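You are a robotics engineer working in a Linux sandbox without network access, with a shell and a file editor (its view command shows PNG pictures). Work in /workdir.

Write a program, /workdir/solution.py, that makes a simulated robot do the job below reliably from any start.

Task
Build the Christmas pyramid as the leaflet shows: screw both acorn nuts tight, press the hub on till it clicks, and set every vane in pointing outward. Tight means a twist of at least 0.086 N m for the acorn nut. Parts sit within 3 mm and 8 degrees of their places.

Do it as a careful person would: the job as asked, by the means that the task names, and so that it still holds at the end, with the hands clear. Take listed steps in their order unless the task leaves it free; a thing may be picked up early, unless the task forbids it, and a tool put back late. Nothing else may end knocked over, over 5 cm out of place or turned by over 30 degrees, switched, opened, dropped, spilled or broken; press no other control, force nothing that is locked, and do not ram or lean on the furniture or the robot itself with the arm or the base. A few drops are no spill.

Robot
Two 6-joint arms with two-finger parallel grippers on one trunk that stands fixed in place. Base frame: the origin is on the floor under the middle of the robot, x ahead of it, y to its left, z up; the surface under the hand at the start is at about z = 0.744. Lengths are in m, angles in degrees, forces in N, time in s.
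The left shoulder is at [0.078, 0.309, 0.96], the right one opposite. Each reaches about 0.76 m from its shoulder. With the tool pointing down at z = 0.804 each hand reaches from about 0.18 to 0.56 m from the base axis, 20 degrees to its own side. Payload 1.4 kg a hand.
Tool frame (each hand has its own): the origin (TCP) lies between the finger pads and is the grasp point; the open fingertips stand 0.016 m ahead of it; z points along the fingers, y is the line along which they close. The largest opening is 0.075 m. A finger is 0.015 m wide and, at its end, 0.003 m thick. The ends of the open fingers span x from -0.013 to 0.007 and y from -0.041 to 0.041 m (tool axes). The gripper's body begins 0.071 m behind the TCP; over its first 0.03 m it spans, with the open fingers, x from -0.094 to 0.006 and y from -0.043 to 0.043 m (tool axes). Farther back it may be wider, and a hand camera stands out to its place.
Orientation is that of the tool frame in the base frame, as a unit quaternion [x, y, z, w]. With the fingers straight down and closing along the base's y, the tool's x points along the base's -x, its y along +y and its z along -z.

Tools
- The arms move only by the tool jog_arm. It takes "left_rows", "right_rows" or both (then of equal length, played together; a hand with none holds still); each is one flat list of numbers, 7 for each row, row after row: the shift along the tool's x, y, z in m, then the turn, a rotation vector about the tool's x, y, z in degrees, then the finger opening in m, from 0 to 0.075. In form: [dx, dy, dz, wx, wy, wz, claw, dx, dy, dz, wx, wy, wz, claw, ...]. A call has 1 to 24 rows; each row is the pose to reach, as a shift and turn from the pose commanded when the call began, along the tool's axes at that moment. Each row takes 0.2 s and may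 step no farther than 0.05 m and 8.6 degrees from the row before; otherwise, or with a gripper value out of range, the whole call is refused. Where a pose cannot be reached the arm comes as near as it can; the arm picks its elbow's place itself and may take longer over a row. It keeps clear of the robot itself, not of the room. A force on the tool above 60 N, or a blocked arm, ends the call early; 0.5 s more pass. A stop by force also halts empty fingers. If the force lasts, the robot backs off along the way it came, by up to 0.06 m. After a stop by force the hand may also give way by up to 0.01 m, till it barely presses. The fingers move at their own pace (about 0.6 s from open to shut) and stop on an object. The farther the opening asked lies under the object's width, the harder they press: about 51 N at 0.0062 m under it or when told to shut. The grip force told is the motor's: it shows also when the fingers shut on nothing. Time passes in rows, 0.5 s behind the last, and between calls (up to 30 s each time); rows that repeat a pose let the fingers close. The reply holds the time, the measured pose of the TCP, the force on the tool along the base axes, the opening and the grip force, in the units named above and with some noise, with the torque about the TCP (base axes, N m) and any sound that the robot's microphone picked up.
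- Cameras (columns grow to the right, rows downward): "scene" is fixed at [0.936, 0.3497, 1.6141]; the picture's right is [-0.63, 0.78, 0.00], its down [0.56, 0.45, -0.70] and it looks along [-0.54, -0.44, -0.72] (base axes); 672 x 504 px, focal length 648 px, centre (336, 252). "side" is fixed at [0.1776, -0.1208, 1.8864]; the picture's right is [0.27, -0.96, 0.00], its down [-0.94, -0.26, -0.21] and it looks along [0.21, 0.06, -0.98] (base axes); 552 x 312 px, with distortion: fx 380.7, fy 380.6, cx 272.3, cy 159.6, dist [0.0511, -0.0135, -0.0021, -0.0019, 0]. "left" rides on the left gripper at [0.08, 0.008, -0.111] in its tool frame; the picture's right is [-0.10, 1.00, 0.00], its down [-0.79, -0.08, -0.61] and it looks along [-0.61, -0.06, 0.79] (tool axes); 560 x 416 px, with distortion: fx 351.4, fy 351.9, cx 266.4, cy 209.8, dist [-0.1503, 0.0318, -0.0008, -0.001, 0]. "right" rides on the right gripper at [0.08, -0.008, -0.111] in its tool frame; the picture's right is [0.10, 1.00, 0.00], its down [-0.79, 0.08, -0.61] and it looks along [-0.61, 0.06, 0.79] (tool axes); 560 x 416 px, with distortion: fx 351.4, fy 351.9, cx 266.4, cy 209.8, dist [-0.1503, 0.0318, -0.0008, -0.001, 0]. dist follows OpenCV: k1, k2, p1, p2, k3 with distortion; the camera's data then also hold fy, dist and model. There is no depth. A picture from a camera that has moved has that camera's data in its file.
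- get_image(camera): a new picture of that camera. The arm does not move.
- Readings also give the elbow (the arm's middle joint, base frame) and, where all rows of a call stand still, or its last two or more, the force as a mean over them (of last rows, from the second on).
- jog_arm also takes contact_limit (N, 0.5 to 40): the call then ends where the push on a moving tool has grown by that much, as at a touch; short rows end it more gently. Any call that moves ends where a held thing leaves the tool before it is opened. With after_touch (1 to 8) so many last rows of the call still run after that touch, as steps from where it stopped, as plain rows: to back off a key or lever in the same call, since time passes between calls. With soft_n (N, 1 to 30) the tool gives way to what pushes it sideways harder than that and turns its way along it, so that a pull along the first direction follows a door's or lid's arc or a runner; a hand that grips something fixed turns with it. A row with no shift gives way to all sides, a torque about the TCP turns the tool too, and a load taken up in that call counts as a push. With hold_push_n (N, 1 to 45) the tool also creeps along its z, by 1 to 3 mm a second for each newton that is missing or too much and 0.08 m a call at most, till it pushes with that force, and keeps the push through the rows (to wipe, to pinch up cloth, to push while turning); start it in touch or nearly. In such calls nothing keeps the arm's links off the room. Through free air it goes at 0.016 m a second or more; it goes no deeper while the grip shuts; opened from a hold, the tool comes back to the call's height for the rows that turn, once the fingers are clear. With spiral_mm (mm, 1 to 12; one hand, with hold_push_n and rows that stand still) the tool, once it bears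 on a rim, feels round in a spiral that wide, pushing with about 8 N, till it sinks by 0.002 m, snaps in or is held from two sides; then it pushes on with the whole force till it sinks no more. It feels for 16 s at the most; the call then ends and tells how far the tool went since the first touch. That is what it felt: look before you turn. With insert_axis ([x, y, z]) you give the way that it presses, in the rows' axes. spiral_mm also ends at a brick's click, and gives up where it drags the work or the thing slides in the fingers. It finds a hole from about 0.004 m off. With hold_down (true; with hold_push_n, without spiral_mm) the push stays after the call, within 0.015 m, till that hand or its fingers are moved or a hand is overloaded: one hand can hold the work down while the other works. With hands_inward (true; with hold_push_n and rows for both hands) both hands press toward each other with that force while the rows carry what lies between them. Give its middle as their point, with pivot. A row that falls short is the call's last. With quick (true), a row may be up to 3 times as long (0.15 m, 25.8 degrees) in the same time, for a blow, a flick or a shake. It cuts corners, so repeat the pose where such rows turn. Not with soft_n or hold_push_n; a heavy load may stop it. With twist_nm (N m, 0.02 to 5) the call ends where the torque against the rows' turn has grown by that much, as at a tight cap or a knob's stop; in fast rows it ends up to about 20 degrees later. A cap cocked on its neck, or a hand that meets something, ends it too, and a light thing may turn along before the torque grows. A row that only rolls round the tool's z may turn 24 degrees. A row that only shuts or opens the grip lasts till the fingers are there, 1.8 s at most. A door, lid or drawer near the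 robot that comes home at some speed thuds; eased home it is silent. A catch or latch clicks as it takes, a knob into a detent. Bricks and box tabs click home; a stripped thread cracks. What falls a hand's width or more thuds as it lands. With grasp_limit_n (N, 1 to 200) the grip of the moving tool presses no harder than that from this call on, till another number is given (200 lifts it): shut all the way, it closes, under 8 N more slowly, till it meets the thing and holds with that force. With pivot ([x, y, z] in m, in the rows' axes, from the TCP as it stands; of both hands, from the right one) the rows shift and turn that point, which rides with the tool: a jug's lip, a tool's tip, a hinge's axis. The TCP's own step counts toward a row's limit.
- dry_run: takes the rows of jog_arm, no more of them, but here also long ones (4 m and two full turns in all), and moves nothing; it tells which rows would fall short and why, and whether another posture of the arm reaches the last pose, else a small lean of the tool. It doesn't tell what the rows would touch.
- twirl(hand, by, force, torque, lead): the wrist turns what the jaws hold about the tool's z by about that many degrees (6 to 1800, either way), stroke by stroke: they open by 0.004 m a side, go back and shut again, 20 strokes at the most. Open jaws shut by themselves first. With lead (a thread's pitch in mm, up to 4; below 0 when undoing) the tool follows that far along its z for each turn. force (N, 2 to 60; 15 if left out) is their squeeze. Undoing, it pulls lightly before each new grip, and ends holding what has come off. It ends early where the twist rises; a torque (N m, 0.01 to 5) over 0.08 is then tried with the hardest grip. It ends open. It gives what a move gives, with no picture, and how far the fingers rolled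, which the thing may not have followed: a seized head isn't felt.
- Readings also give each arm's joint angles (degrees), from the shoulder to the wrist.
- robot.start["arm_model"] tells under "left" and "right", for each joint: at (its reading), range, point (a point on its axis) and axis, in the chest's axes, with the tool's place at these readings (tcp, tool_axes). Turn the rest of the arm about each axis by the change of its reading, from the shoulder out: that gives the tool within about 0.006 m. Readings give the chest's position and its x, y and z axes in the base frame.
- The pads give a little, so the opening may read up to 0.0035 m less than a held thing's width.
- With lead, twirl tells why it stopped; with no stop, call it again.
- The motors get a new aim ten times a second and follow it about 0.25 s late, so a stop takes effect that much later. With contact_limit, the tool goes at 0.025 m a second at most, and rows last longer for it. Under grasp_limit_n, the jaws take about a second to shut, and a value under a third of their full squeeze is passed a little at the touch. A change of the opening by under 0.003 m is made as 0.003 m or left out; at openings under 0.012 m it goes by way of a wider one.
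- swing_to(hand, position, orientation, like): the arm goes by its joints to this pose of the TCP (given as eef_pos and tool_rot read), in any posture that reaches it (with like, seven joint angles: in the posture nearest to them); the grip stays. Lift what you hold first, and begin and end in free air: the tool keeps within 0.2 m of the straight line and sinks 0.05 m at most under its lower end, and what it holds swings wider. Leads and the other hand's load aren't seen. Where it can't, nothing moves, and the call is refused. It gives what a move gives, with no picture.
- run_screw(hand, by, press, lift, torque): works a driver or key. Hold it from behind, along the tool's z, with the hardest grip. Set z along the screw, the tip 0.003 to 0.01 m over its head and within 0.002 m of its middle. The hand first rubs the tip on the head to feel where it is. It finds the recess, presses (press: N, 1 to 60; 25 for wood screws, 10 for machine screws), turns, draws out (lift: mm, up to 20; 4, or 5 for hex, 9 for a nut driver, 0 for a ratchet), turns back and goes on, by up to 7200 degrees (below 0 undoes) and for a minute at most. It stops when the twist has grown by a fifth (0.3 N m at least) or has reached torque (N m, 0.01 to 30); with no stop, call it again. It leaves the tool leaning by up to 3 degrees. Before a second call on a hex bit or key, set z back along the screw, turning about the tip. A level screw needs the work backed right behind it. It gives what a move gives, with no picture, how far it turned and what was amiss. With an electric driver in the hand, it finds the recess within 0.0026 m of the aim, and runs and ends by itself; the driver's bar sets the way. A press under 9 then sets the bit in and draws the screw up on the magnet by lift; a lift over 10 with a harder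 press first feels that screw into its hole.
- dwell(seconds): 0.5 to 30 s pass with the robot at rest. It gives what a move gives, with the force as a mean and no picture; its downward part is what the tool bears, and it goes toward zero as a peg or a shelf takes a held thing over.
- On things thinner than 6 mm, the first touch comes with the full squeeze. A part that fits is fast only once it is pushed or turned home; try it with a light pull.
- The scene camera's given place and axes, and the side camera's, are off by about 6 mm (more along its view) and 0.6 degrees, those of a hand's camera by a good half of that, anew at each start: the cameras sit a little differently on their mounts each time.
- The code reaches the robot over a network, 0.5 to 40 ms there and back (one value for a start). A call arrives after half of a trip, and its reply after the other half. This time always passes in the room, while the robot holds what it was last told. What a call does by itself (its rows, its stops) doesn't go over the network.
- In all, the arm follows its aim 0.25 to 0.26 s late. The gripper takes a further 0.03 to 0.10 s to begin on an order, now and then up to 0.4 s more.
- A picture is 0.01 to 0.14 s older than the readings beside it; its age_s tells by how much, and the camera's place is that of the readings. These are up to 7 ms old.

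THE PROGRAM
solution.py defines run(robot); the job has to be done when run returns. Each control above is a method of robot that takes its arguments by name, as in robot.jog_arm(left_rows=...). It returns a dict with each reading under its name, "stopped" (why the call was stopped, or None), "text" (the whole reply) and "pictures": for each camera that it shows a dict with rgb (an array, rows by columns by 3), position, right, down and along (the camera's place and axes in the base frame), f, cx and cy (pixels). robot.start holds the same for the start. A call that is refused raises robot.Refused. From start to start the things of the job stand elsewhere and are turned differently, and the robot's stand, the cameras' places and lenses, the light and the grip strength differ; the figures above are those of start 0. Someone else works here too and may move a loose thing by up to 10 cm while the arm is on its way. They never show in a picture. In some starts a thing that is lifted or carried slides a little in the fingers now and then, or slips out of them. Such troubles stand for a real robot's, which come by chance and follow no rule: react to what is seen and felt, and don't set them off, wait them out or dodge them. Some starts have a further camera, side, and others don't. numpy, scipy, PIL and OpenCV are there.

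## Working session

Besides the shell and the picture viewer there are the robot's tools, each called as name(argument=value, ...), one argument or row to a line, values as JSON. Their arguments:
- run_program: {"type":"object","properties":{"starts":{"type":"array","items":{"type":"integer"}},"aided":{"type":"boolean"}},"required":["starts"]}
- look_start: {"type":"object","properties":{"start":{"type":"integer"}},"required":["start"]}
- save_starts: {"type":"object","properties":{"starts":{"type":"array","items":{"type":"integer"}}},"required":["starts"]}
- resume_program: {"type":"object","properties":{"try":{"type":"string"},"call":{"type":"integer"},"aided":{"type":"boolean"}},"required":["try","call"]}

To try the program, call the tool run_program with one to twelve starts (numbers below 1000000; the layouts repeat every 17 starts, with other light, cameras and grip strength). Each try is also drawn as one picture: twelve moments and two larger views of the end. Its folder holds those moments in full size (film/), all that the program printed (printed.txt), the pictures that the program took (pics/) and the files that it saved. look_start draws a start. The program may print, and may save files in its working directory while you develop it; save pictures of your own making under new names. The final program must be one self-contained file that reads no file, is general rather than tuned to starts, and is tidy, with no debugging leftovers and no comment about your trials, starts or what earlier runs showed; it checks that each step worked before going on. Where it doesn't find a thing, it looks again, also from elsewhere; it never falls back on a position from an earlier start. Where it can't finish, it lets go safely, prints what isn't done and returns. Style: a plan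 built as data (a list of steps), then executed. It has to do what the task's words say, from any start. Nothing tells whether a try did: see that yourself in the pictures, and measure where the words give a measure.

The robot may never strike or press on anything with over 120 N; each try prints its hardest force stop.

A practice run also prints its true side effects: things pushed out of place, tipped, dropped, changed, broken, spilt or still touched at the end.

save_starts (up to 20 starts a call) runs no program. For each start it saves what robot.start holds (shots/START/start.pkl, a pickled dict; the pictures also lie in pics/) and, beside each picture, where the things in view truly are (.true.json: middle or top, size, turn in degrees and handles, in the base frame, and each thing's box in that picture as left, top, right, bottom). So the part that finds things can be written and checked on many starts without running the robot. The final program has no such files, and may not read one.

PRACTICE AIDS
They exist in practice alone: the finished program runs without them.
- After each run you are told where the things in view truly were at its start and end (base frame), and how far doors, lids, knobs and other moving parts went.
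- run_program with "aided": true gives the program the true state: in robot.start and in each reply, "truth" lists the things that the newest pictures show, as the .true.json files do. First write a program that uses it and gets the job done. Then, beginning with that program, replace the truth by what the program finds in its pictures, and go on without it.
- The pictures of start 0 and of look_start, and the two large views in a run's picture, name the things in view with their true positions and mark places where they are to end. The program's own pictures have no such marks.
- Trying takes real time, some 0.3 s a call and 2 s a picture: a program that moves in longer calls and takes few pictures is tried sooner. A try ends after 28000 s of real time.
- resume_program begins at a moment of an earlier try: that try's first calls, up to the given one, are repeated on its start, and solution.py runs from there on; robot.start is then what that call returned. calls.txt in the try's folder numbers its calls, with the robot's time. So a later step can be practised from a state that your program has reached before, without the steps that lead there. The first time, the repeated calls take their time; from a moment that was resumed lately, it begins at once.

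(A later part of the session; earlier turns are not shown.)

View /workdir/w/a.png

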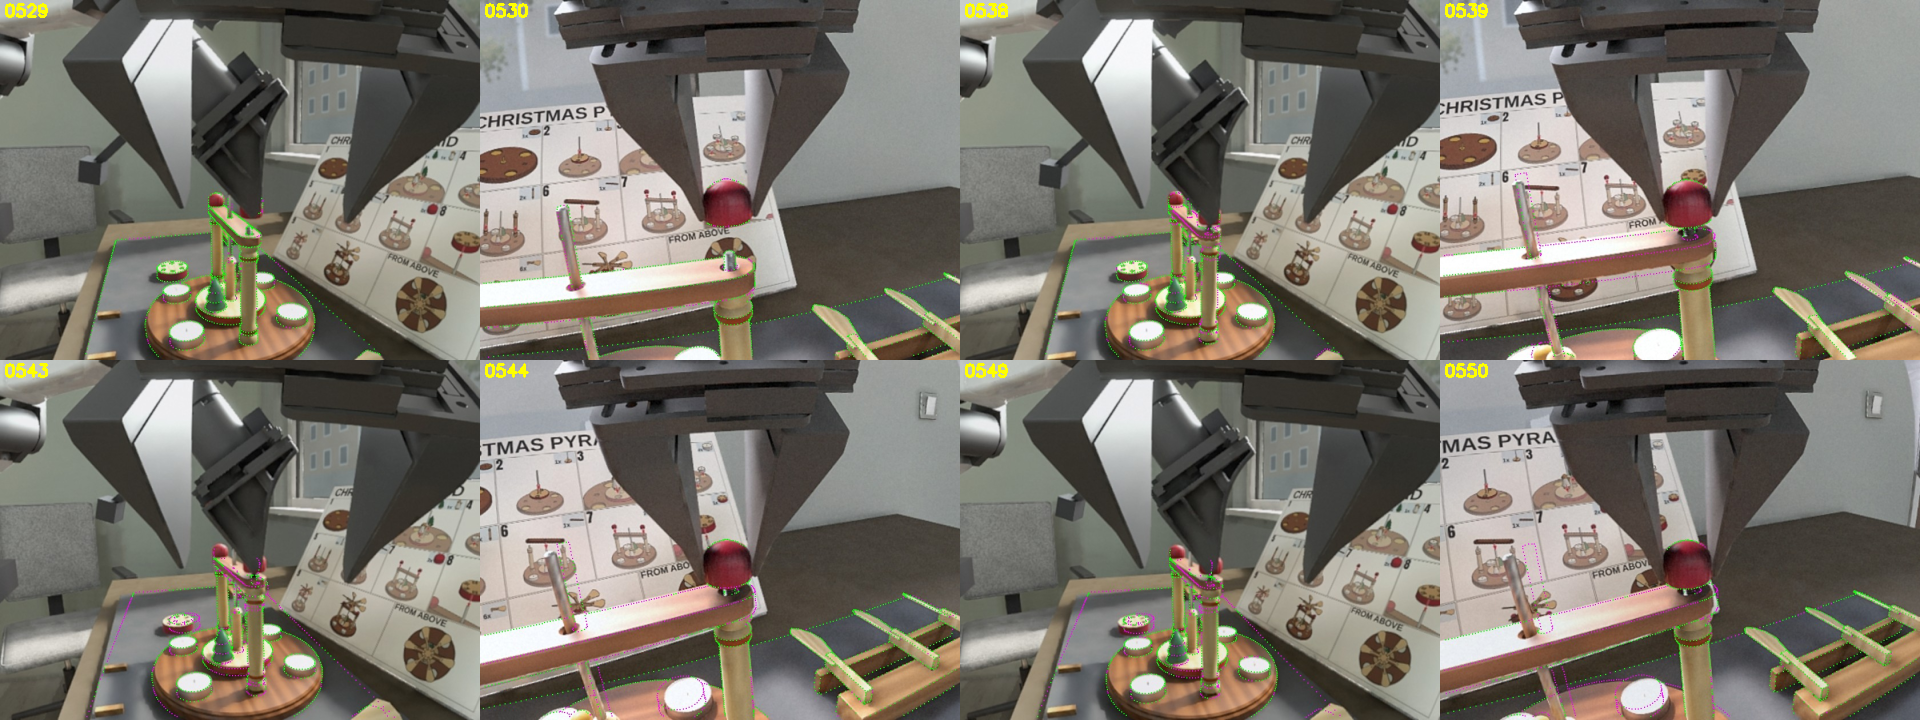

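```bash
cd /workdir; cat src/90_job.py
```

```text
# ---------------------------------------------------------------------------
# The job: the leaflet as a list of steps, and how each kind of step is done.
# ---------------------------------------------------------------------------

# A step: what is done, to which kind of part, and the part that takes it with the seats it has for it.
Step = namedtuple("Step", "action name host seats", defaults=(None, ()))


def make_plan():
    recesses = [at(side * RECESS_SPAN, 0, DISC_TOP - RECESS_DEPTH) for side in (-1, 1)]
    sockets = [spin(k * np.pi / 3) @ at(SOCKET_SPAN, 0, HUB_TOP - PEG) for k in range(6)]
    return [
        Step("set in", "carousel", "base", [at(0, 0, WASHER_TOP)]),
        Step("set in", "spruce", "carousel", recesses),
        Step("set in", "angel", "carousel", recesses),
        *[Step("set in", "tea light", "base", [at(x, y, BASE_TOP - CUP_DEPTH)]) for x, y in CUPS],
        *[Step("set in", "pillar", "base", [at(0, side * PILLAR_SPAN, BASE_TOP - TENON)]) for side in (-1, 1)],
        Step("check", "pyramid"),
        Step("set in", "beam", "base", [at(0, 0, BEAM_SEAT) @ spin(turn) for turn in (0, np.pi)]),
        *[Step("set in", "nut", "pillar", [at(0, 0, NUT_SEAT + THREAD_LENGTH)]), Step("screw tight", "nut")] * 2,
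        Step("set in", "hub", "carousel", [at(0, 0, SPINDLE_TOP - HUB_BORE)]),
        Step("press home", "hub"),
        *[Step("set in", "vane", "hub", sockets)] * 6,
        Step("check", "pyramid"),
    ]


class Job:
    ATTEMPTS = 15
    EASY, HARD = 4.0, 5.0
    ANGLES = np.radians(np.arange(-180, 180, 30))
    RUNNING_TORQUE, SNUG_READING, TIGHT_READING = 0.05, 0.085, 0.165
    OVER_BEAM = 5 * MM  # how far the open fingers rise as they turn back round a nut

    def __init__(self, robot, plan):
        self.plan, self.results = plan, {}
        self.bench = Bench(robot)
        self.planner = Planner(self.bench)
        self.finder = Finder(self.bench, self.planner)
        self.handler = Handler(self.bench, self.planner)

    def undone(self):
        """The numbers of the steps that are not done, or whose parts have come loose since."""
        return [number for number in range(len(self.plan))
                if number not in self.results or not all(part.seat for part in self.results[number])]

    def carry_out(self):
        """Works through the plan. Each action gives the parts that it has seen to, or raises Trouble."""
        actions = {"set in": self.set_in, "screw tight": self.screw_tight, "press home": self.press_home,
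                   "check": self.check}
        attempts, cramps = Counter(), Counter()
        while self.undone() and attempts[self.undone()[0]] < self.ATTEMPTS:
            number = self.undone()[0]
            step = self.plan[number]
            self.planner.leeway = np.clip(cramps[number] - 1, 0, 3) * MM
            try:
                self.handler.give_back()
                self.results[number] = actions[step.action](step, attempts[number])
            except Trouble as trouble:
                print(f"{step.action} {step.name}: {trouble}")
                cramps[number] += isinstance(trouble, Cramped)
            attempts[number] += 1

    def withdraw(self):
        """Lets go of everything and takes the hands clear."""
        bench = self.bench
        with contextlib.suppress(Trouble, bench.robot.Refused):
            self.handler.give_back()
        for hand in 2 * sorted(bench.hands, key=lambda each: -norm(each.pose[:3, 3] - bench.base.position)):
            with contextlib.suppress(Trouble, bench.robot.Refused):
                self.planner.park(hand)

    def check(self, step, attempt):
        """Looks the pyramid over from both sides, for parts that have been knocked out of their seats."""
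        bench, views = self.bench, []
        parts = [part for part in bench.parts if part.seat and part.name in ("spruce", "angel", "tea light", "vane")]
        middle = np.mean([part.middle for part in parts], axis=0)
        for hand in bench.hands:
            views += self.finder.view_of(middle, 0.36, 35, 0, [hand])
        for name in ROTOR:
            for host in bench.built(name):
                bench.follow(host, views)
        for part in parts:
            if not bench.still_there(part, views, 0.42):
                part.come_loose()
                raise Trouble(f"a {part.name} is not seen in its seat")
        return parts

    def take_stock(self, name, seats):
        """Makes sure of every loose part whose place is in doubt, and that one of this kind is at hand."""
        bench = self.bench
        for _ in range(12):
            doubtful = [part for part in bench.parts if not (part.sure or part.seat)]
            if not doubtful:
                break
            views = self.finder.inspect(doubtful[0])
            if bench.missing(doubtful[0].name):
                self.finder.search(views, doubtful[0].middle)
        if not bench.loose(name):
            self.finder.search([])
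        for seat in seats:
            if not bench.loose(name):
                bench.parts.append(Part(name, seat.pose))
                self.finder.inspect(bench.parts[-1])
        if not bench.loose(name):
            raise Trouble(f"no {name} is to be seen")

    # Setting a part in.

    def free_seats(self, step):
        seats = [Node(local, parent=host) for host in self.bench.built(step.host) for local in step.seats]
        taken = [part.seat.position for part in self.bench.parts if part.seat]
        return [seat for seat in seats if all(norm(seat.position - other) > 9 * MM for other in taken)]

    def set_in(self, step, attempt):
        bench, handler, seats = self.bench, self.handler, self.free_seats(step)
        for _ in range(7):
            self.take_stock(step.name, seats)
            for part, seat in itertools.product(bench.loose(step.name), seats):
                if part.sits_in(seat, 1.5):
                    if part.kind.twist:
                        seat.local = at(0, 0, -THREAD_LENGTH / 2) @ seat.local
                    part.build_in(seat)
                    return [part]
            part = self.take(step.name, seats, min(0.1 * attempt, 0.3))
            if part:
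                break
        else:
            raise Cramped(f"the {step.name} cannot be brought to its seat")
        seat = handler.insert(seats)
        if part.kind.twist:
            handler.wind(-part.kind.twist * DEG, 2 * self.RUNNING_TORQUE)
        handler.let_go()
        part.build_in(seat)
        views = bench.looks(handler.watchers)
        bench.follow(seat.parent, views)
        if not bench.still_there(part, views, 0.48):
            part.come_loose()
            raise Trouble(f"the {part.name} is not seen in its seat")
        return [part]

    def take(self, name, seats, trust):
        """Picks up a part in a hold that serves a seat. Failing that, makes one move toward such a hold."""
        handler, host, starts = self.handler, seats[0].parent, []
        parts = sorted(self.bench.loose(name), key=lambda part: norm(part.position[:2]))
        parts = [part for part in parts if any(part.is_over(seat) for seat in seats)][:1] or parts
        if host.name in ROTOR and any(parts[0].is_over(seat) for seat in seats):
            parts[0].fix_to(host)
        ends = handler.seat_costs(parts[0], [seat.pose for seat in seats]).min(axis=1, keepdims=True)
        for part in parts:
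            starts.append(handler.start_costs(part).min(axis=1, keepdims=True))
            if (starts[-1] + ends).min() < self.EASY:
                break
        starts = np.concatenate(starts, axis=1)
        cost, (hold, index) = (starts + ends).min(), handler.cheapest(parts[0], starts + ends)
        if cost > self.HARD and host.name in ROTOR:
            ends = np.hstack([handler.seat_costs(parts[0], [seats[0].pose]) for _ in self.rotor_at(self.ANGLES)])
            turn, easier = self.handiest_turn(parts[0], seats, starts.min(axis=1, keepdims=True) + ends)
            if easier < (starts.min() if parts[0].parent is host else cost) - 1:
                return self.turn_rotor(turn, host)
        if cost < np.inf:
            handler.pick(parts[index], hold, trust)
            return parts[index]
        if ends.min() == np.inf:
            raise Cramped(f"no hand reaches the seat of the {name}")
        part = parts[handler.cheapest(parts[0], starts)[1]]
        hold, where = handler.stopover(part, ends.min(axis=1, keepdims=True))
        if hold is None:
            return handler.shove(part)
        handler.pick(part, hold, trust)
        return handler.put_down(where)

    def rotor_at(self, angles):
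        """Pictures the carousel, with all that rides on it, turned by each of these angles."""
        carousel = self.bench.built("carousel")[0]
        before = carousel.local
        for angle in angles:
            carousel.local = before @ spin(angle)
            yield angle
        carousel.local = before

    def handiest_turn(self, part, seats, costs):
        """The turn of the carousel that best offers a seat, or a part that has lodged on it, and the cost then.

        The hold costs given are those for the first seat at each of the angles.
        """
        if part.parent is seats[0].parent:
            turns, costs = self.ANGLES, [self.handler.start_costs(part).min() for _ in self.rotor_at(self.ANGLES)]
        else:
            bearings = np.array([heading(seat.local[:3, 3]) for seat in seats])
            turns = np.array([min(wrapped(angle + bearings[0] - bearings), key=abs) for angle in self.ANGLES])
            costs = costs.min(axis=(0, 2, 3, 4))
        return min(zip(turns, costs + 0.3 * np.abs(turns)), key=lambda option: option[1])

    def turn_rotor(self, angle, host):
        """Turns the carousel by this angle, or a good share of it, holding any part that rides on it."""
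        handler, carousel = self.handler, self.bench.built("carousel")[0]
        for turn in (angle, angle / 2, angle / 4):
            options = []
            for part in [part for part in self.bench.parts if part.seat and part.rides_on(host)]:
                costs, samples = np.zeros(2), np.linspace(0, turn, int(abs(turn) / (35 * DEG)) + 2)
                for _ in self.rotor_at(samples):
                    costs = np.maximum(handler.costs(part, [part.pose], 0, costs < np.inf).T, costs.T).T
                options.append((part, costs + 1.5 * (part is not host)))
            part, costs = min(options, key=lambda option: option[1].min())
            if costs.min() < np.inf:
                break
        else:
            raise Cramped("the carousel cannot be turned")
        hold = handler.cheapest(part, costs)[0]
        self.bench.follow(host, handler.reach_for(part, hold))
        handler.close_on(part, hold, 15)
        angles = turn * np.sin(np.linspace(0, np.pi / 2, int(abs(turn) / (4 * DEG)) + 4)[1:]) ** 2
        # Keeping the height of the grip, and a light push, so as not to draw the part out of its seat.
        level = shift((hold.hand.pose - part.pose @ hold.tool)[2, 3] * Z)
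        hold.hand.glide(*[level @ part.pose @ hold.tool for _ in self.rotor_at(angles)], step=15 * MM, push=1.5)
        hold.hand.press(-3 * Z)
        carousel.local = carousel.local @ spin(turn)
        handler.let_go()
        self.bench.follow(host, [self.bench.look(hold.hand)])

    # Screwing a nut down.

    def turning_hold(self, nut):
        """A hold from which the hand can turn far clockwise, and how far."""
        costs = self.handler.costs(nut, [nut.pose], self.OVER_BEAM)
        worst = np.maximum.accumulate(np.concatenate([np.roll(costs, k, axis=3) for k in range(14)], axis=1), axis=1)
        spans = np.radians(nut.kind.yaws[:14])
        worst += 12 / np.maximum(spans, 1e-3)[:, None, None, None]
        if worst.min() > 100:
            raise Cramped("no hand can turn the nut")
        hold, index = self.handler.cheapest(nut, worst)
        return hold, spans[index]

    def screw_tight(self, step, attempt):
        """Runs the nut down in quick strokes with a light grip. Once it resists, turns on slowly with a hard one."""
        bench, handler = self.bench, self.handler
        nut = min(bench.built(step.name), key=lambda part: part.fast)
        hold, span = self.turning_hold(nut)
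        hand, torque, resists = hold.hand, self.RUNNING_TORQUE, False

        def postures(start, end, step, rise=0):
            angles = np.linspace(start, end, int(abs(end - start) / (step * DEG)) + 2)[0 if rise else 1:]
            return hand.solve(shift(rise * Z) @ nut.pose @ spin(-angles) @ hold.tool)[0]

        def turned():
            return wrapped(-heading((inverse(nut.pose) @ hand.pose @ inverse(hold.tool))[:3, 0]) - span / 2) + span / 2

        bench.follow(nut, handler.reach_for(nut, hold))
        handler.close_on(nut, hold, 280 * torque)
        for stroke in range(int(14 * 2 * np.pi / span)):
            if resists:
                reading = self.twist(hand, postures(0, min(span, 40 * DEG), 2))
                if reading > self.TIGHT_READING:
                    break
                resists, torque = reading > self.SNUG_READING, min(torque + 0.015, 0.1)
            else:
                resists = not hand.follow(postures(0, span, 8), push=60 * torque, twist_nm=torque)
            hand.jaws(hold.grip.width * MM + 12 * MM)
            hand.anchor()
            nut.local[2, 3] = max(nut.local[2, 3] - THREAD_PITCH * MM * turned() / (2 * np.pi), NUT_SEAT * MM)
            nut.seat.local = shift(nut.local[2, 3] * Z)
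            hand.follow(postures(turned(), 0, 8, self.OVER_BEAM))
            if stroke % 3 == 0 or resists:
                bench.jolt()
                bench.follow(nut, [bench.look(hand)])
            if norm(difference(hand.pose, nut.pose @ hold.tool)[:2]) > 12 * MM:
                raise Trouble("the base has slid")
            hand.glide(nut.pose @ hold.tool, step=2 * MM)
            handler.squeeze(nut, 35 if resists else 280 * torque)
        else:
            raise Trouble("the nut does not get tight")
        # Tightening may draw the pillar up out of its socket.
        for force in (14, 0):
            hand.press(-force * Z)
        handler.let_go()
        nut.fast = True
        return [nut]

    def twist(self, hand, postures):
        """Turns on through these postures, or till the nut is tight. Gives the torque that was read last.

        The longer the nut resists, the harder the hand bears down on it, so that the loose base does not turn along.
        """
        readings = [0.0, 0.0]
        for joints in postures:
            hand.follow([joints], push=min(4 + sum(reading > self.SNUG_READING for reading in readings), 16))
            readings.append(hand.torque[2])
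            if np.mean(readings[-3:]) > self.TIGHT_READING:
                break
        hand.follow([hand.joints])
        return np.mean(readings[-3:])

    # Pressing the hub on.

    def press_home(self, step, attempt):
        hub = self.bench.built(step.name)[0]
        if not any(hand.clicked for hand in self.bench.hands):
            self.press_on(hub)
        hub.local, hub.seat.local = (at(0, 0, -CLICK_TRAVEL) @ local for local in (hub.local, hub.seat.local))
        return [hub]

    def press_on(self, hub):
        """Presses on the middle of the hub with the fingertips, harder and harder, till it is heard to catch."""
        bench, options, tools = self.bench, [], fingertips_at(apply(hub.pose, HUB_TOP * MM * Z))
        for hand in bench.hands:
            costs = sum(self.planner.costs(hand, shift(up * Z) @ tools, SHUT, hub) for up in (0, LIFT)) / 2
            for k in np.argsort(costs)[:min(np.sum(costs < np.inf), 80)]:
                give = norm(hand.strain(hand.solve(tools[k])[0], -40 * Z)[3:])
                options.append((costs[k] + give / (5 * DEG), k, hand))
        if not options:
            raise Cramped("no hand reaches the hub")
        _, k, hand = min(options, key=lambda option: option[0])
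        hand.opening = SHUT
        self.planner.go(hand, shift(LIFT * Z) @ tools[k])
        bench.follow(hub, [bench.look(hand)])
        top = apply(hub.pose, HUB_TOP * MM * Z)
        tool = fingertips_at(top)[k]
        hand.glide(shift(15 * MM * Z) @ tool, shift(-2 * MM * Z) @ tool, step=2 * MM)
        for force in (8, 14, 20, 25, 30, 35, 40, 44, 48):
            hand.press(-force * Z, np.cross(top - apply(tool, PAD), -force * Z), rows=1)
            if hand.clicked or norm(hand.pose[:3, 3] - tool[:3, 3]) > 14 * MM:
                break
        for force in (8, 0):
            hand.press(-force * Z, rows=1)
        hand.glide(shift(LIFT * Z) @ hand.pose)
        bench.jolt()
        views = [bench.look(hand)]
        bench.follow(hub, views)
        if not hand.clicked:
            if not bench.still_there(hub, views, 0.42):
                hub.come_loose()
            raise Trouble("the hub was not heard to click")


def run(robot):
    job = Job(robot, make_plan())
    try:
        job.finder.survey()
        job.carry_out()
    except (Trouble, robot.Refused) as trouble:
        print(f"Stopped: {trouble}.")
    job.withdraw()
    undone = [f"{job.plan[number].action} {job.plan[number].name}" for number in job.undone()]
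    print("Not done: " + ", ".join(undone) if undone else "The pyramid is built.")
```

```bash
cd /workdir; cat src/55_kinds.py; sed -n '530,556p' runs/055_start159/calls.txt | cut -c1-200
```

```text
# A grip: where the pads lie on the part, how wide the part is there, how wide the jaws open for it and the way back
# to be clear of the part (mm), what it costs beside the part's other grips, and its roll about the part's x axis.
Grip = namedtuple("Grip", "point width opening back cost roll", defaults=(0,))
# The patch that a part is spotted by: its paint if it has a striking one, its middle and its radius (mm).
Patch = namedtuple("Patch", "paint point radius")


@dataclass(eq=False)
class Kind:
    shape: Shape
    count: int
    patch: Patch
    grips: list
    depth: float                           # how far it goes into or over its seat (mm)
    weight: float                          # N
    rests: list                            # tilts about x and y in which it can lie besides standing
    stops: int = 1                         # how many of these it may be put down in
    settle: tuple = ()                     # a tilt from which it falls the right way when let go
    slant: float = 0.42                    # the sine of the steepest line along which jaws can close on it
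    nests: tuple = ()                      # if it is as round as a ball: tilts in which it lies steady on a hole
    grain: float = 0                       # the share of an outline that its ribs or its grain bear out by chance
    squeeze: float = 30                    # N
    dent: float = np.inf                   # if it is frail: by how many mm the jaws may close in on it
    push: float = 4                        # N, to seat it
    folds: int = 0                         # how many turns about its axis look alike (0: all)
    two_sided: bool = False                # whether it is the same upside down
    turns: int = 0                         # in how many turns it fits its seat (0: all)
    yaws: tuple = tuple(range(0, 360, 15))  # the turns about its axis in which it can be gripped
    skews: tuple = ()                      # tilts about x and y that the closing pads may give it
    twist: float = 0                       # degrees that it is turned on its seat before it is let go
    play: tuple = (0.3, 0.3)               # mm and degrees that it can move once it is built in
    askew: float = 6.5                     # degrees that it may seem to be off, and yet be in its seat


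UPSIDE_DOWN = (0, 180)
KINDS = {
    "carousel": Kind(carousel_shape(), 1, Patch(None, (0, 0, 9), 44),
                     [Grip((0, 0, 44), 13, 36, 50, 0), Grip((0, 0, 135), 4.8, 30, 45, 1)],
                     depth=PIN_TOP - WASHER_TOP, weight=0.5, rests=[(0, 106)], settle=(0, 20), folds=2,
                     play=((0.6, 0.6, 0.3), (0.6, 0.6, 7))),
    "hub": Kind(hub_shape(), 1, Patch(None, (0, 0, 12), 26),
                [Grip((0, 0, 10), 54, 72, 30, 0), Grip((0, 0, 4), 54, 72, 30, 3)],
                depth=HUB_BORE, weight=0.2, rests=[(0, 90), UPSIDE_DOWN], settle=(0, 25), push=8, folds=6,
                grain=0.15, play=((1.5, 1.5, 0.8), (0.7, 0.7, 7))),
    "tea light": Kind(light_shape(), 4, Patch(None, (0, 0, 13), 18),
                      [Grip((0, 0, 14.5), 37.8, 56, 30, 0), Grip((0, 0, 16), 37.8, 48, 30, 0.5)],
                      depth=CUP_DEPTH, weight=0.14, rests=[(0, 90)], settle=(0, 25), squeeze=7, dent=2.6, push=3,
                      askew=4.5),
    "spruce": Kind(spruce_shape(), 1, Patch("green", (0, 0, 21), 12),
                   [Grip((0, 0, 21), 23.5, 42, 48, 0), Grip((0, 0, 21), 23.5, 32, 48, 1)],
                   depth=RECESS_DEPTH, weight=0.06, rests=[(0, 101)], settle=(0, 16), squeeze=25, push=3),
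    "nut": Kind(nut_shape(), 2, Patch("red", (0, 0, 8.5), 11),
                [Grip((0, 0, 11), 23.4, opening, 32, cost) for opening, cost in ((38, 0), (31, 1), (27, 2))],
                depth=2.6, weight=0.05, rests=[(0, 139), UPSIDE_DOWN], settle=(0, 40), nests=(101, 115), grain=0.15,
                squeeze=20, push=2.5, twist=90, play=((1.5, 1.5, 0.5), 0.2), askew=40),
    "angel": Kind(angel_shape(), 1, Patch(None, (0, 0, 21), 12),
                  [Grip((0, 0, 17), 24.5, 42, 52, 0), Grip((0, 0, 17), 24.5, 33, 52, 1)],
                  depth=RECESS_DEPTH, weight=0.06, rests=[(0, 99)], settle=(0, 17), squeeze=25, push=3),
    "pillar": Kind(pillar_shape(), 2, Patch(None, (0, 0, 62), 50),
                   [Grip((0, 0, 112), 20.5, 42, 50, 0)] + [Grip((0, 0, z), 17, 30, 40, 100 / z) for z in (92, 66, 44)],
                   depth=TENON, weight=0.25, rests=[(0, 90)], folds=4, turns=4, play=(0.5, (0.8, 0.8, 0))),
    "beam": Kind(beam_shape(), 1, Patch(None, (0, 0, 8), 60),
                 [Grip((0, y, 8), 24.5, 42, 60, abs(y) / 25) for y in (0, -22, 22, -44, 44)],
                 depth=WASHER_TOP + SPINDLE_TOP - BEAM_SEAT, weight=0.25, rests=[(0, 90)], folds=2, turns=1,
                 two_sided=True, yaws=(90, 270), skews=((0, -9), (0, 9)), play=((2, 2, 0.3), (0.2, 0.2, 1))),
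    "vane": Kind(vane_shape(), 6, Patch(None, (70, 0, 20), 22),
                 [Grip((x, 0, z), 6.9, 22, 35, cost) for x, z, cost in ((9, 21, 0), (16, 21, 0.3), (4, 23, 1))]
                 + [Grip((14, 0, 15), 6.9, 22, 35, 3), Grip((15, -1.5, 18.2), 12.4, 19, 30, 0, 90)],
                 depth=PEG, weight=0.04, rests=[(-85, -13.5), (-36.6, 10.4), (140, 0), (164, 0)], stops=2,
                 settle=(-112, 0), slant=0.95, skews=((25, 0),), push=3, askew=5.5,
                 folds=1, turns=1, yaws=(0, 180), play=(0.3, 2)),
}
ROTOR = ("carousel", "hub")
HOLDERS = {"vane": RACK_PEGS, "pillar": STAND_HOLES}


class Part(Node):
    """A piece of the kit. Once it is built in, it has a seat and rides on the piece that holds it."""

    def __init__(self, name, where, parent=None):
        self.kind = KINDS[name]
        super().__init__(where, spread((1, 1, 0.3), 0.3), parent, self.kind.shape, name)
        self.seat, self.sure, self.fast = None, parent is not None, False
        self.tried = 0  # added to the costs of holds like those that were tried on it
        low, high = self.shape.corners.min(axis=0), self.shape.corners.max(axis=0)
        axes = [np.linspace(a, b, 2 * int((b - a) / (14 * MM)) + 3) for a, b in zip(low, high)]
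        dots = np.stack(np.meshgrid(*axes), axis=-1).reshape(-1, 3)
        self.dots = dots[self.shape.distance(dots, 4 * MM) < 2.5 * MM]

    @property
    def tilt(self):
        return angle_between(self.axis, Z)

    @property
    def patch(self):
        return apply(self.pose, np.array(self.kind.patch.point) * MM)

    def home(self, seat):
        """The nearest pose in which the part fits a seat."""
        yaw, turns = heading((inverse(seat.pose) @ self.pose)[:3, 0]), self.kind.turns
        return seat.pose @ spin(yaw - wrapped(yaw, 2 * np.pi / turns) if turns else yaw)

    def sits_in(self, seat, proud=2.3):
        """Whether the part is at a seat, and stands out of it by less than so many millimetres."""
        miss = difference(self.pose, self.home(seat))
        return norm(miss[:2]) < 6 * MM and -8 < miss[2] / MM < proud and norm(miss[3:]) < self.kind.askew * DEG

    def is_over(self, seat):
        """Whether the part is in the way of another one of its kind that is to go into this seat."""
        return self.shape.distance(apply(inverse(self.home(seat)) @ self.pose, self.dots), 10 * MM).min() < 4 * MM

    def build_in(self, seat):
        self.local, self.parent = inverse(seat.parent.pose) @ self.home(seat), seat.parent
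        self.seat, self.sure, self.cov = seat, True, spread(*self.kind.play)

    def come_loose(self):
        self.fix_to(None)
        self.seat, self.sure = None, False
530 1178.3 s get_image
531 1180.7 s jog_arm
532 1182.2 s jog_arm
533 1184.3 s jog_arm
534 1186.4 s jog_arm
535 1190.0 s jog_arm
536 1195.8 s jog_arm
537 1197.0 s jog_arm
538 1197.0 s get_image
539 1197.2 s get_image
540 1202.0 s jog_arm
541 1203.8 s jog_arm
542 1207.6 s jog_arm
543 1207.6 s get_image
544 1207.8 s get_image
545 1212.7 s jog_arm
546 1213.4 s swing_to
547 1214.8 s jog_arm
548 1218.6 s jog_arm
549 1218.6 s get_image
550 1219.5 s get_image
551 1224.5 s jog_arm
552 1225.2 s swing_to
553 1230.7 s jog_arm
554 1234.2 s jog_arm
555 1234.2 s get_image
556 1235.1 s swing_to
```

```bash
cd /workdir; grep -n "THREAD_LENGTH\|NUT_SEAT\|STUD" src/*.py | cut -c1-180; cat src/60_hand.py
```

```text
src/50_parts.py:14:PILLAR_SPAN, TENON, SHOULDER, STUD_TOP = 74, 12, 124, 142
src/50_parts.py:17:NUT_SEAT, THREAD_LENGTH, THREAD_PITCH = SHOULDER + BEAM_TOP, 5.6, 1.0
src/50_parts.py:68:                  Turned([(2.7, SHOULDER), (2.7, STUD_TOP - 1), (1.7, STUD_TOP)])])
src/90_job.py:22:        *[Step("set in", "nut", "pillar", [at(0, 0, NUT_SEAT + THREAD_LENGTH)]), Step("screw tight", "nut")] * 2,
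src/90_job.py:124:                        seat.local = at(0, 0, -THREAD_LENGTH / 2) @ seat.local
src/90_job.py:263:            nut.local[2, 3] = max(nut.local[2, 3] - THREAD_PITCH * MM * turned() / (2 * np.pi), NUT_SEAT * MM)


# ---------------------------------------------------------------------------
# A hand: its shape, where it truly is, and how to move it through friction.
# ---------------------------------------------------------------------------

OPEN = 0.075
DOWN = np.diag([-1.0, 1, -1])
PAD = np.array([-1, 0, 9]) * MM
# Sections through a finger: z, x of its front and back edges, y of its inner and outer faces.
FINGER = np.array([(14, 6.6, -4.6, -0.7, 2.4), (-12.2, 7.2, -29.2, 0.25, 6.6), (-50, 7.5, -66, 2.45, 22)])


def finger_shape(side):
    sections = FINGER * [1, 1, 1, side, side]
    solids = [Convex([(x, y, s[0]) for s in sections[k:k + 2] for x in s[1:3] for y in s[3:]]) for k in (0, 1)]
    carriage = box((-94, 7.5), (side * 2, side * 23), (-68, -50))
    lines = [Line(sections[:, [1, 4, 0]]), Line(np.vstack([sections[0, [1, 3, 0]], sections[:2, [2, 3, 0]]]))]
    return Shape([], lines, solids + [carriage])


def finger_balls():
    """Balls (x, y, z, radius) that fill the finger on the side of positive y."""
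    balls = []
    for z in (14, 10.5, 6, 1, -5, -11, -18, -26, -36, -48, -58):
        front, back, inner, outer = (np.interp(-z, -FINGER[:, 0], FINGER[:, k]) for k in range(1, 5))
        inner, back = max(inner, 0), back - 2 if z > -40 else -94
        radius = (outer - inner) / 2 + 0.6
        count = int(np.ceil((front - back - 2 * radius) / (1.2 * radius + 1.5))) + 1
        balls += [(x, inner + radius, z, radius) for x in np.linspace(back + radius, front - radius, count)]
    return np.array(balls) * MM


FINGER_SHAPES = {side: finger_shape(side) for side in (-1, 1)}
FINGER_BALLS = finger_balls()
PALM_SHAPE = Shape([box((-94, 6), (-46, 46), (-86, -53)), Turned([(31, -200), (31, -86)], (-44, 0))])
BOOM_SHAPE = Shape([box((-20, 75), (-13, 13), (-132, -112)), box((72, 103), (-21, 21), (-136, -104))])
PALM_BALLS = np.array([(x, y, -69, 20) for x in (-80, -56, -32, -8) for y in (-29, -10, 10, 29)]
                      + [(-44, 0, z, 35) for z in (-105, -135)] + [(x, 0, -122, 16) for x in (-5, 12, 29, 46, 63)]
                      + [(87, 0, -120, 28)]) * MM
# The shelf that the arms stand on, with its front edges, and the mast.
TRUNK_SHAPE = Shape([], [Line([(160, -350, z), (160, 350, z)]) for z in (793, 858)],
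                    [box((-130, 160), (-442, 442), (793, 858)), Turned([(45, 860), (35, 1700)], (-40, 0))])
# Radii of the foot, the upper arm, the elbow, the forearm, the wrist and its motor.
LINK_RADII = (50, 45, 44, 38, 46, 42)


def gripper_balls(width):
    finger = FINGER_BALLS + [0, width / 2, 0, 0]
    return np.vstack([PALM_BALLS, finger, finger * [1, -1, 1, 1]])


class Trouble(Exception):
    """A step did not work out."""


class Cramped(Trouble):
    """No hand has the reach or the room for what is to be done."""


class Hand:
    """One arm with its gripper and camera.

    The readings miss the truth by degrees, so a Kalman filter learns from every picture: the joints'
    offsets and sag, the place of the foot, the camera's seat, a shift that grows as the arm stretches out,
    and a local rest that fades with travel.
    """

    OFFSET, SAG, FOOT, MOUNT, STRETCH, REST = (slice(k, k + 6) for k in range(0, 36, 6))
    PLAY = np.array([0.19, 0.04, 0.01, 0.03, 0.06, 0.04]) * DEG
    LOADED_PLAY = np.array([0, 0, 0, 0.1, 0.08, 0.1]) * DEG
    LEVERS = np.array([0.45, 0.4, 0.35, 0.22, 0.2, 0.13])
    STIFFNESS = np.array([80, 80, 80, 10, 10, 10])
    REST_COV = spread(0.9, 0.2)
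    UNSURE_PLAY = np.array([0.06, 0.03, 0.02, 0.05, 0.06, 0.12]) * DEG

    def __init__(self, robot, side):
        start = robot.start
        self.robot, self.side, self.arm = robot, side, Arm(start, side)
        self.state = np.zeros(36)
        self.state[self.SAG] = np.array([0, 1.3, 0.3, 5.5, 6.5, 0]) * DEG
        self.cov = block_diag(np.diag(np.array([0, 0.6, 0.5, 3, 1.5, 2.5]) * DEG) ** 2,
                              np.diag(np.array([0, 1, 1, 2.5, 4, 0]) * DEG) ** 2,
                              spread(15, (0.7, 0.8, 1.2)), spread(3.2, 0.35), spread((7, 4, 3), 0), self.REST_COV)
        # The more the wrist's pitch is off, the more a stretched arm falls short.
        coupling = np.eye(36)
        coupling[self.STRETCH.start, 3] = -0.15
        self.cov = coupling @ self.cov @ coupling.T
        self.joints, self.slack, self.clicked = self.arm.read(start), np.zeros(6), False
        self.drag = np.c_[np.zeros(6), [0.22, 0.25, 0.3, 0.28, 0.32, 0.28]] * DEG
        self.drag_cov = np.tile(np.diag([0.12, 0.15]) ** 2 * DEG ** 2, (6, 1, 1))
        self.command, self.adrift, self.seen_at = self.arm.forward(self.joints), True, self.joints
        self.mount = inverse(self.command) @ camera_pose(start["pictures"][side])
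        self.opening, self.held, self.partner, self.finger_looks = OPEN, None, None, 0
        self.camera = Node(np.eye(4))
        self.tool = Node(np.eye(4), parent=self.camera)
        lengths = norm(np.diff(self.arm.skeleton(self.joints), axis=0)) / MM
        self.links = [Shape([Turned([(0.6 * r, -r), (r, -0.4 * r), (r, length + 0.4 * r), (0.6 * r, length + r)])])
                      for r, length in zip(LINK_RADII, lengths)]
        self.note(start)
        self.berth = pose(DOWN, self.arm.foot * [1, 1.35, 1] + [0.21, 0, 0.08])
        self.parked_nodes = self.nodes(self.solve(self.berth)[0])

    # What the hand knows of itself.

    def note(self, reply):
        joints = self.arm.read(reply)
        self.pass_through(joints)
        self.reply, self.width = reply, reply[self.side + "_gripper_width"]
        self.empty = self.width < 1.5 * MM or reply[self.side + "_grip_force"] < 1
        self.clicked |= re.search("heard.*(snap|click)", reply.get("text", "")) is not None
        self.force, self.torque = (np.array(reply[self.side + key]) for key in ("_ft_force", "_wrist_torque"))
        self.update_nodes()

    def update_nodes(self):
        self.pose = self.tool_at(self.joints)
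        self.camera.local, self.tool.local = self.pose @ self.eye, inverse(self.eye)

    def pass_through(self, joints):
        self.slack = np.clip(self.slack - (joints - self.joints), -self.PLAY, self.PLAY)
        self.joints = joints

    def overhang(self, joints):
        """The lever of the hand's weight about each joint."""
        frames = self.arm.frames(joints)
        weight = apply(frames[5] @ self.arm.tool, [-0.04, 0, -0.11])
        levers = [weight - apply(frame, point) for frame, point in zip(frames, self.arm.points)]
        axes = [frame[..., :3, :3] @ axis for frame, axis in zip(frames, self.arm.axes)]
        return np.stack([r[..., 0] * a[..., 1] - r[..., 1] * a[..., 0] for r, a in zip(levers, axes)], axis=-1)

    def true_joints(self, joints):
        overhang = self.overhang(joints)
        sag = self.state[self.SAG] * overhang + self.LOADED_PLAY * np.tanh(overhang / 0.003)
        return joints + self.slack + self.state[self.OFFSET] + sag

    @property
    def stand(self):
        return nudged(shift(self.arm.foot), self.state[self.FOOT]) @ shift(-self.arm.foot)

    def tool_at(self, joints):
        rest = self.state[self.REST] + self.arm.stretch(joints)[..., None] * self.state[self.STRETCH]
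        return nudged(self.stand @ self.arm.forward(self.true_joints(joints)), rest)

    @property
    def eye(self):
        """The camera's pose in the tool frame."""
        return nudged(self.mount, self.state[self.MOUNT])

    def solve(self, tools, rounds=7):
        """Joint readings that truly put the tool at these poses, and the room left to the limits."""
        joints, room = self.arm.solve(inverse(self.stand) @ tools)
        for _ in range(rounds):
            joints, room = self.arm.solve(self.arm.forward(joints) @ inverse(self.tool_at(joints)) @ tools)
        return joints, room

    def nodes(self, joints):
        """The hand as solids: two fingers, palm, camera boom, then the links."""
        tool = self.tool_at(joints)
        nodes = [Node(tool @ shift(side * self.width / 2 * Y), shape=FINGER_SHAPES[side]) for side in (-1, 1)]
        nodes += [Node(tool, shape=PALM_SHAPE), Node(tool, shape=BOOM_SHAPE)]
        points = apply(self.stand, self.arm.skeleton(self.true_joints(joints)))
        nodes += [Node(pose(tilt_onto(Z, b - a), a), shape=link) for a, b, link in zip(points, points[1:], self.links)]
        for node in nodes:
            node.margin = 1.5 * MM
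        return nodes

    def balls(self, joints, width):
        """Balls that fill palm, fingers and arm in a stack of postures: centres, radii and gaps to its own links."""
        local = gripper_balls(width)
        points = apply(self.stand, self.arm.skeleton(self.true_joints(joints)))
        centres, radii = [apply(self.tool_at(joints), local[:, :3])], [local[:, 3]]
        for link, count in ((1, 8), (3, 8), (4, 3), (5, 3)):
            share = np.linspace(0, 1, count)[:, None]
            centres.append(points[:, link, None] * (1 - share) + points[:, link + 1, None] * share)
            radii.append(np.full(count, LINK_RADII[link] * MM))
        links = np.concatenate([points[:, :1] - 0.04 * Z, points[:, :1], centres[1], centres[2][:, :-2]], axis=1)
        own = norm(centres[0][:, :len(PALM_BALLS), None] - links[:, None]).min(axis=2) - PALM_BALLS[:, 3] - 0.035
        return np.concatenate(centres, axis=1), np.concatenate(radii), own

    def loosen(self, doubt=0):
        """Frees the camera's node for a fit, as far as its pose is unsure. Gives that pose's slope by the state."""
        tool, eye = self.pose, self.camera.position
        carried = lever(eye - tool[:3, 3])
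        by_joint = carried @ self.arm.jacobian(self.true_joints(self.joints))
        slope = np.hstack([by_joint, by_joint * self.overhang(self.joints), lever(eye - self.arm.foot),
                           block_diag(tool[:3, :3], tool[:3, :3]), carried * self.arm.stretch(self.joints), carried])
        self.cov[self.REST, self.REST] += doubt
        self.camera.cov = slope @ self.cov @ slope.T
        return slope

    def forget(self):
        """Lets what was learnt of the last posture fade with the way gone since."""
        way = self.joints - self.seen_at
        keep = np.ones(36)
        keep[self.REST] = np.exp(-norm(way) / 0.6 - 0.01)
        self.state, self.cov, self.seen_at = self.state * keep, self.cov * np.outer(keep, keep), self.joints
        play = self.arm.jacobian(self.joints) * self.UNSURE_PLAY * min(norm(way) / DEG, 1)
        self.cov[self.REST, self.REST] += (1 - keep[-1] ** 2) * self.REST_COV + play @ play.T
        self.update_nodes()

    def learn(self, slope, twist, cov):
        """Takes over what a fit made of slope @ state: its change and its new covariance."""
        before = slope @ self.cov @ slope.T
        gain = np.linalg.solve(before, slope @ self.cov).T
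        self.state = self.state + gain @ twist
        self.cov = self.cov - gain @ (before - cov) @ gain.T
        self.cov = (self.cov + self.cov.T) / 2
        self.update_nodes()

    # Moving.

    def friction(self, joints):
        """How far each joint trails its command."""
        return self.drag[:, 1] + np.abs(self.overhang(joints)) * [0, 0.8, 0.2, 0.5, 0, 0] * DEG

    def learn_drag(self, lead, miss):
        """A Kalman filter for each joint's standing error and friction, from where a free move ended."""
        slopes = np.c_[np.ones(6), lead]
        self.drag_cov += np.diag([0.025, 0.012]) ** 2 * DEG ** 2
        along = np.einsum("jab,jb->ja", self.drag_cov, slopes) * (np.abs(lead) > 0.9)[:, None]
        gains = along / (np.sum(along * slopes, axis=1) + (0.22 * DEG) ** 2)[:, None]
        self.drag += gains * np.clip(miss, -0.8 * DEG, 0.8 * DEG)[:, None]
        self.drag_cov -= gains[:, :, None] * along[:, None]

    def send(self, commands, **options):
        """Plays joint commands as rows. Tells whether they ran to their end."""
        tools = [self.command]
        for tool in self.arm.forward(np.array(commands)):
            step = difference(tool, tools[-1])
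            count = int(max(norm(step[:3]) / 0.048, norm(step[3:]) / (8.4 * DEG))) + 1
            tools += list(nudged(tools[-1], np.linspace(0, step, count + 1)[1:]))
        for first in range(1, len(tools), 24):
            steps = inverse(self.command) @ tools[first:first + 24]
            shifts, turns = np.round(steps[:, :3, 3], 4), np.round(rotvec(steps[:, :3, :3]) / DEG, 2)
            rows = np.c_[shifts, turns, np.full(len(steps), self.opening)]
            reply = self.robot.jog_arm(**{self.side + "_rows": rows.ravel().tolist()}, **options)
            self.command = self.command @ pose(rot(turns[-1] * DEG), shifts[-1])
            done = not reply["stopped"] and "out of reach" not in reply["text"]
            if not done:
                self.command = self.arm.forward(self.arm.read(reply))
                self.adrift = self.partner.adrift = True
                break
        self.note(reply)
        if self.held is not None and ("left the tool" in reply["text"] or self.empty):
            part, self.held = self.held, None
            part.fix_to(None)
            raise Trouble(f"the {part.name} slipped out of the fingers")
        return done

    def anchor(self):
        """Rows count from the last command, which any stop leaves unknown. A swing on the spot sets it anew."""
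        if self.adrift:
            tool, like = self.arm.forward(self.joints), list(self.reply[self.side + "_joint angles"])
            position, turn = np.round(tool[:3, 3], 4), np.round(Rotation.from_matrix(tool[:3, :3]).as_quat(), 4)
            with contextlib.suppress(self.robot.Refused):
                self.note(self.robot.swing_to(hand=self.side, position=position.tolist(), orientation=turn.tolist(),
                                              like=like))
                self.command, self.adrift = pose(Rotation.from_quat(turn).as_matrix(), position), False

    def strain(self, joints, force, torque=(0, 0, 0)):
        """How far the joints' commands must lead for the pads to exert a force and a torque."""
        torque = torque + np.cross(self.tool_at(joints)[:3, :3] @ PAD, force)
        return self.arm.jacobian(self.true_joints(joints)).T @ np.r_[force, torque] / self.STIFFNESS

    def resting(self, joints):
        """The command that just holds a posture."""
        return joints + self.drag[:, 0] + (0 if self.held is None else self.strain(joints, self.held.kind.weight * Z))

    def follow(self, path, free=False, push=0, **options):
        """Runs through postures, a row each, with every joint led by as much as it trails. May push down as well."""
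        lead, commands = np.zeros(6), []
        for joints in path:
            lead = np.clip(lead + (joints - self.joints) / (0.1 * DEG), -1, 1)
            commands.append(self.resting(joints) + lead * self.friction(joints) + self.strain(joints, -push * Z))
            self.pass_through(joints)
        done = self.send(commands, **options)
        if done and free:
            miss = path[-1] - self.joints
            self.adrift |= np.abs(miss).max() > 2 * DEG
            if not self.adrift:
                self.learn_drag(lead, miss)
            self.adrift |= norm(self.arm.jacobian(self.joints)[:3] @ miss) > 4 * MM
        return done

    def press(self, force, torque=(0, 0, 0), rows=3):
        """Leans on what the hand touches."""
        strain = self.strain(self.joints, force, torque)
        return self.send([self.resting(self.joints) + strain * min((k + 1) / rows, 1) for k in range(rows + 2)])

    def line(self, start, goal, step):
        """Postures along the straight way between two tool poses, and the room they leave to the limits."""
        way = difference(goal, start)
        count = int(max(norm(way[:3]), norm(way[3:]) * 0.12) / step) + 1
        return self.solve(nudged(start, np.linspace(0, way, count + 1)[1:]))

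    def glide(self, *goals, step=4 * MM, **options):
        """Moves along straight lines, as far as the arm reaches."""
        self.anchor()
        paths, rooms = zip(*(self.line(a, b, step) for a, b in zip((self.pose,) + goals, goals)))
        path = np.vstack(paths)[np.minimum.accumulate(np.concatenate(rooms)) > DEG]
        return len(path) > 0 and self.follow(path, **options)

    def jaws(self, opening, squeeze=None):
        self.opening = float(np.clip(opening, 0, OPEN))
        rows, options = (7, {"grasp_limit_n": squeeze}) if squeeze else (3, {})
        return self.send([self.resting(self.joints)] * rows, **options)
```

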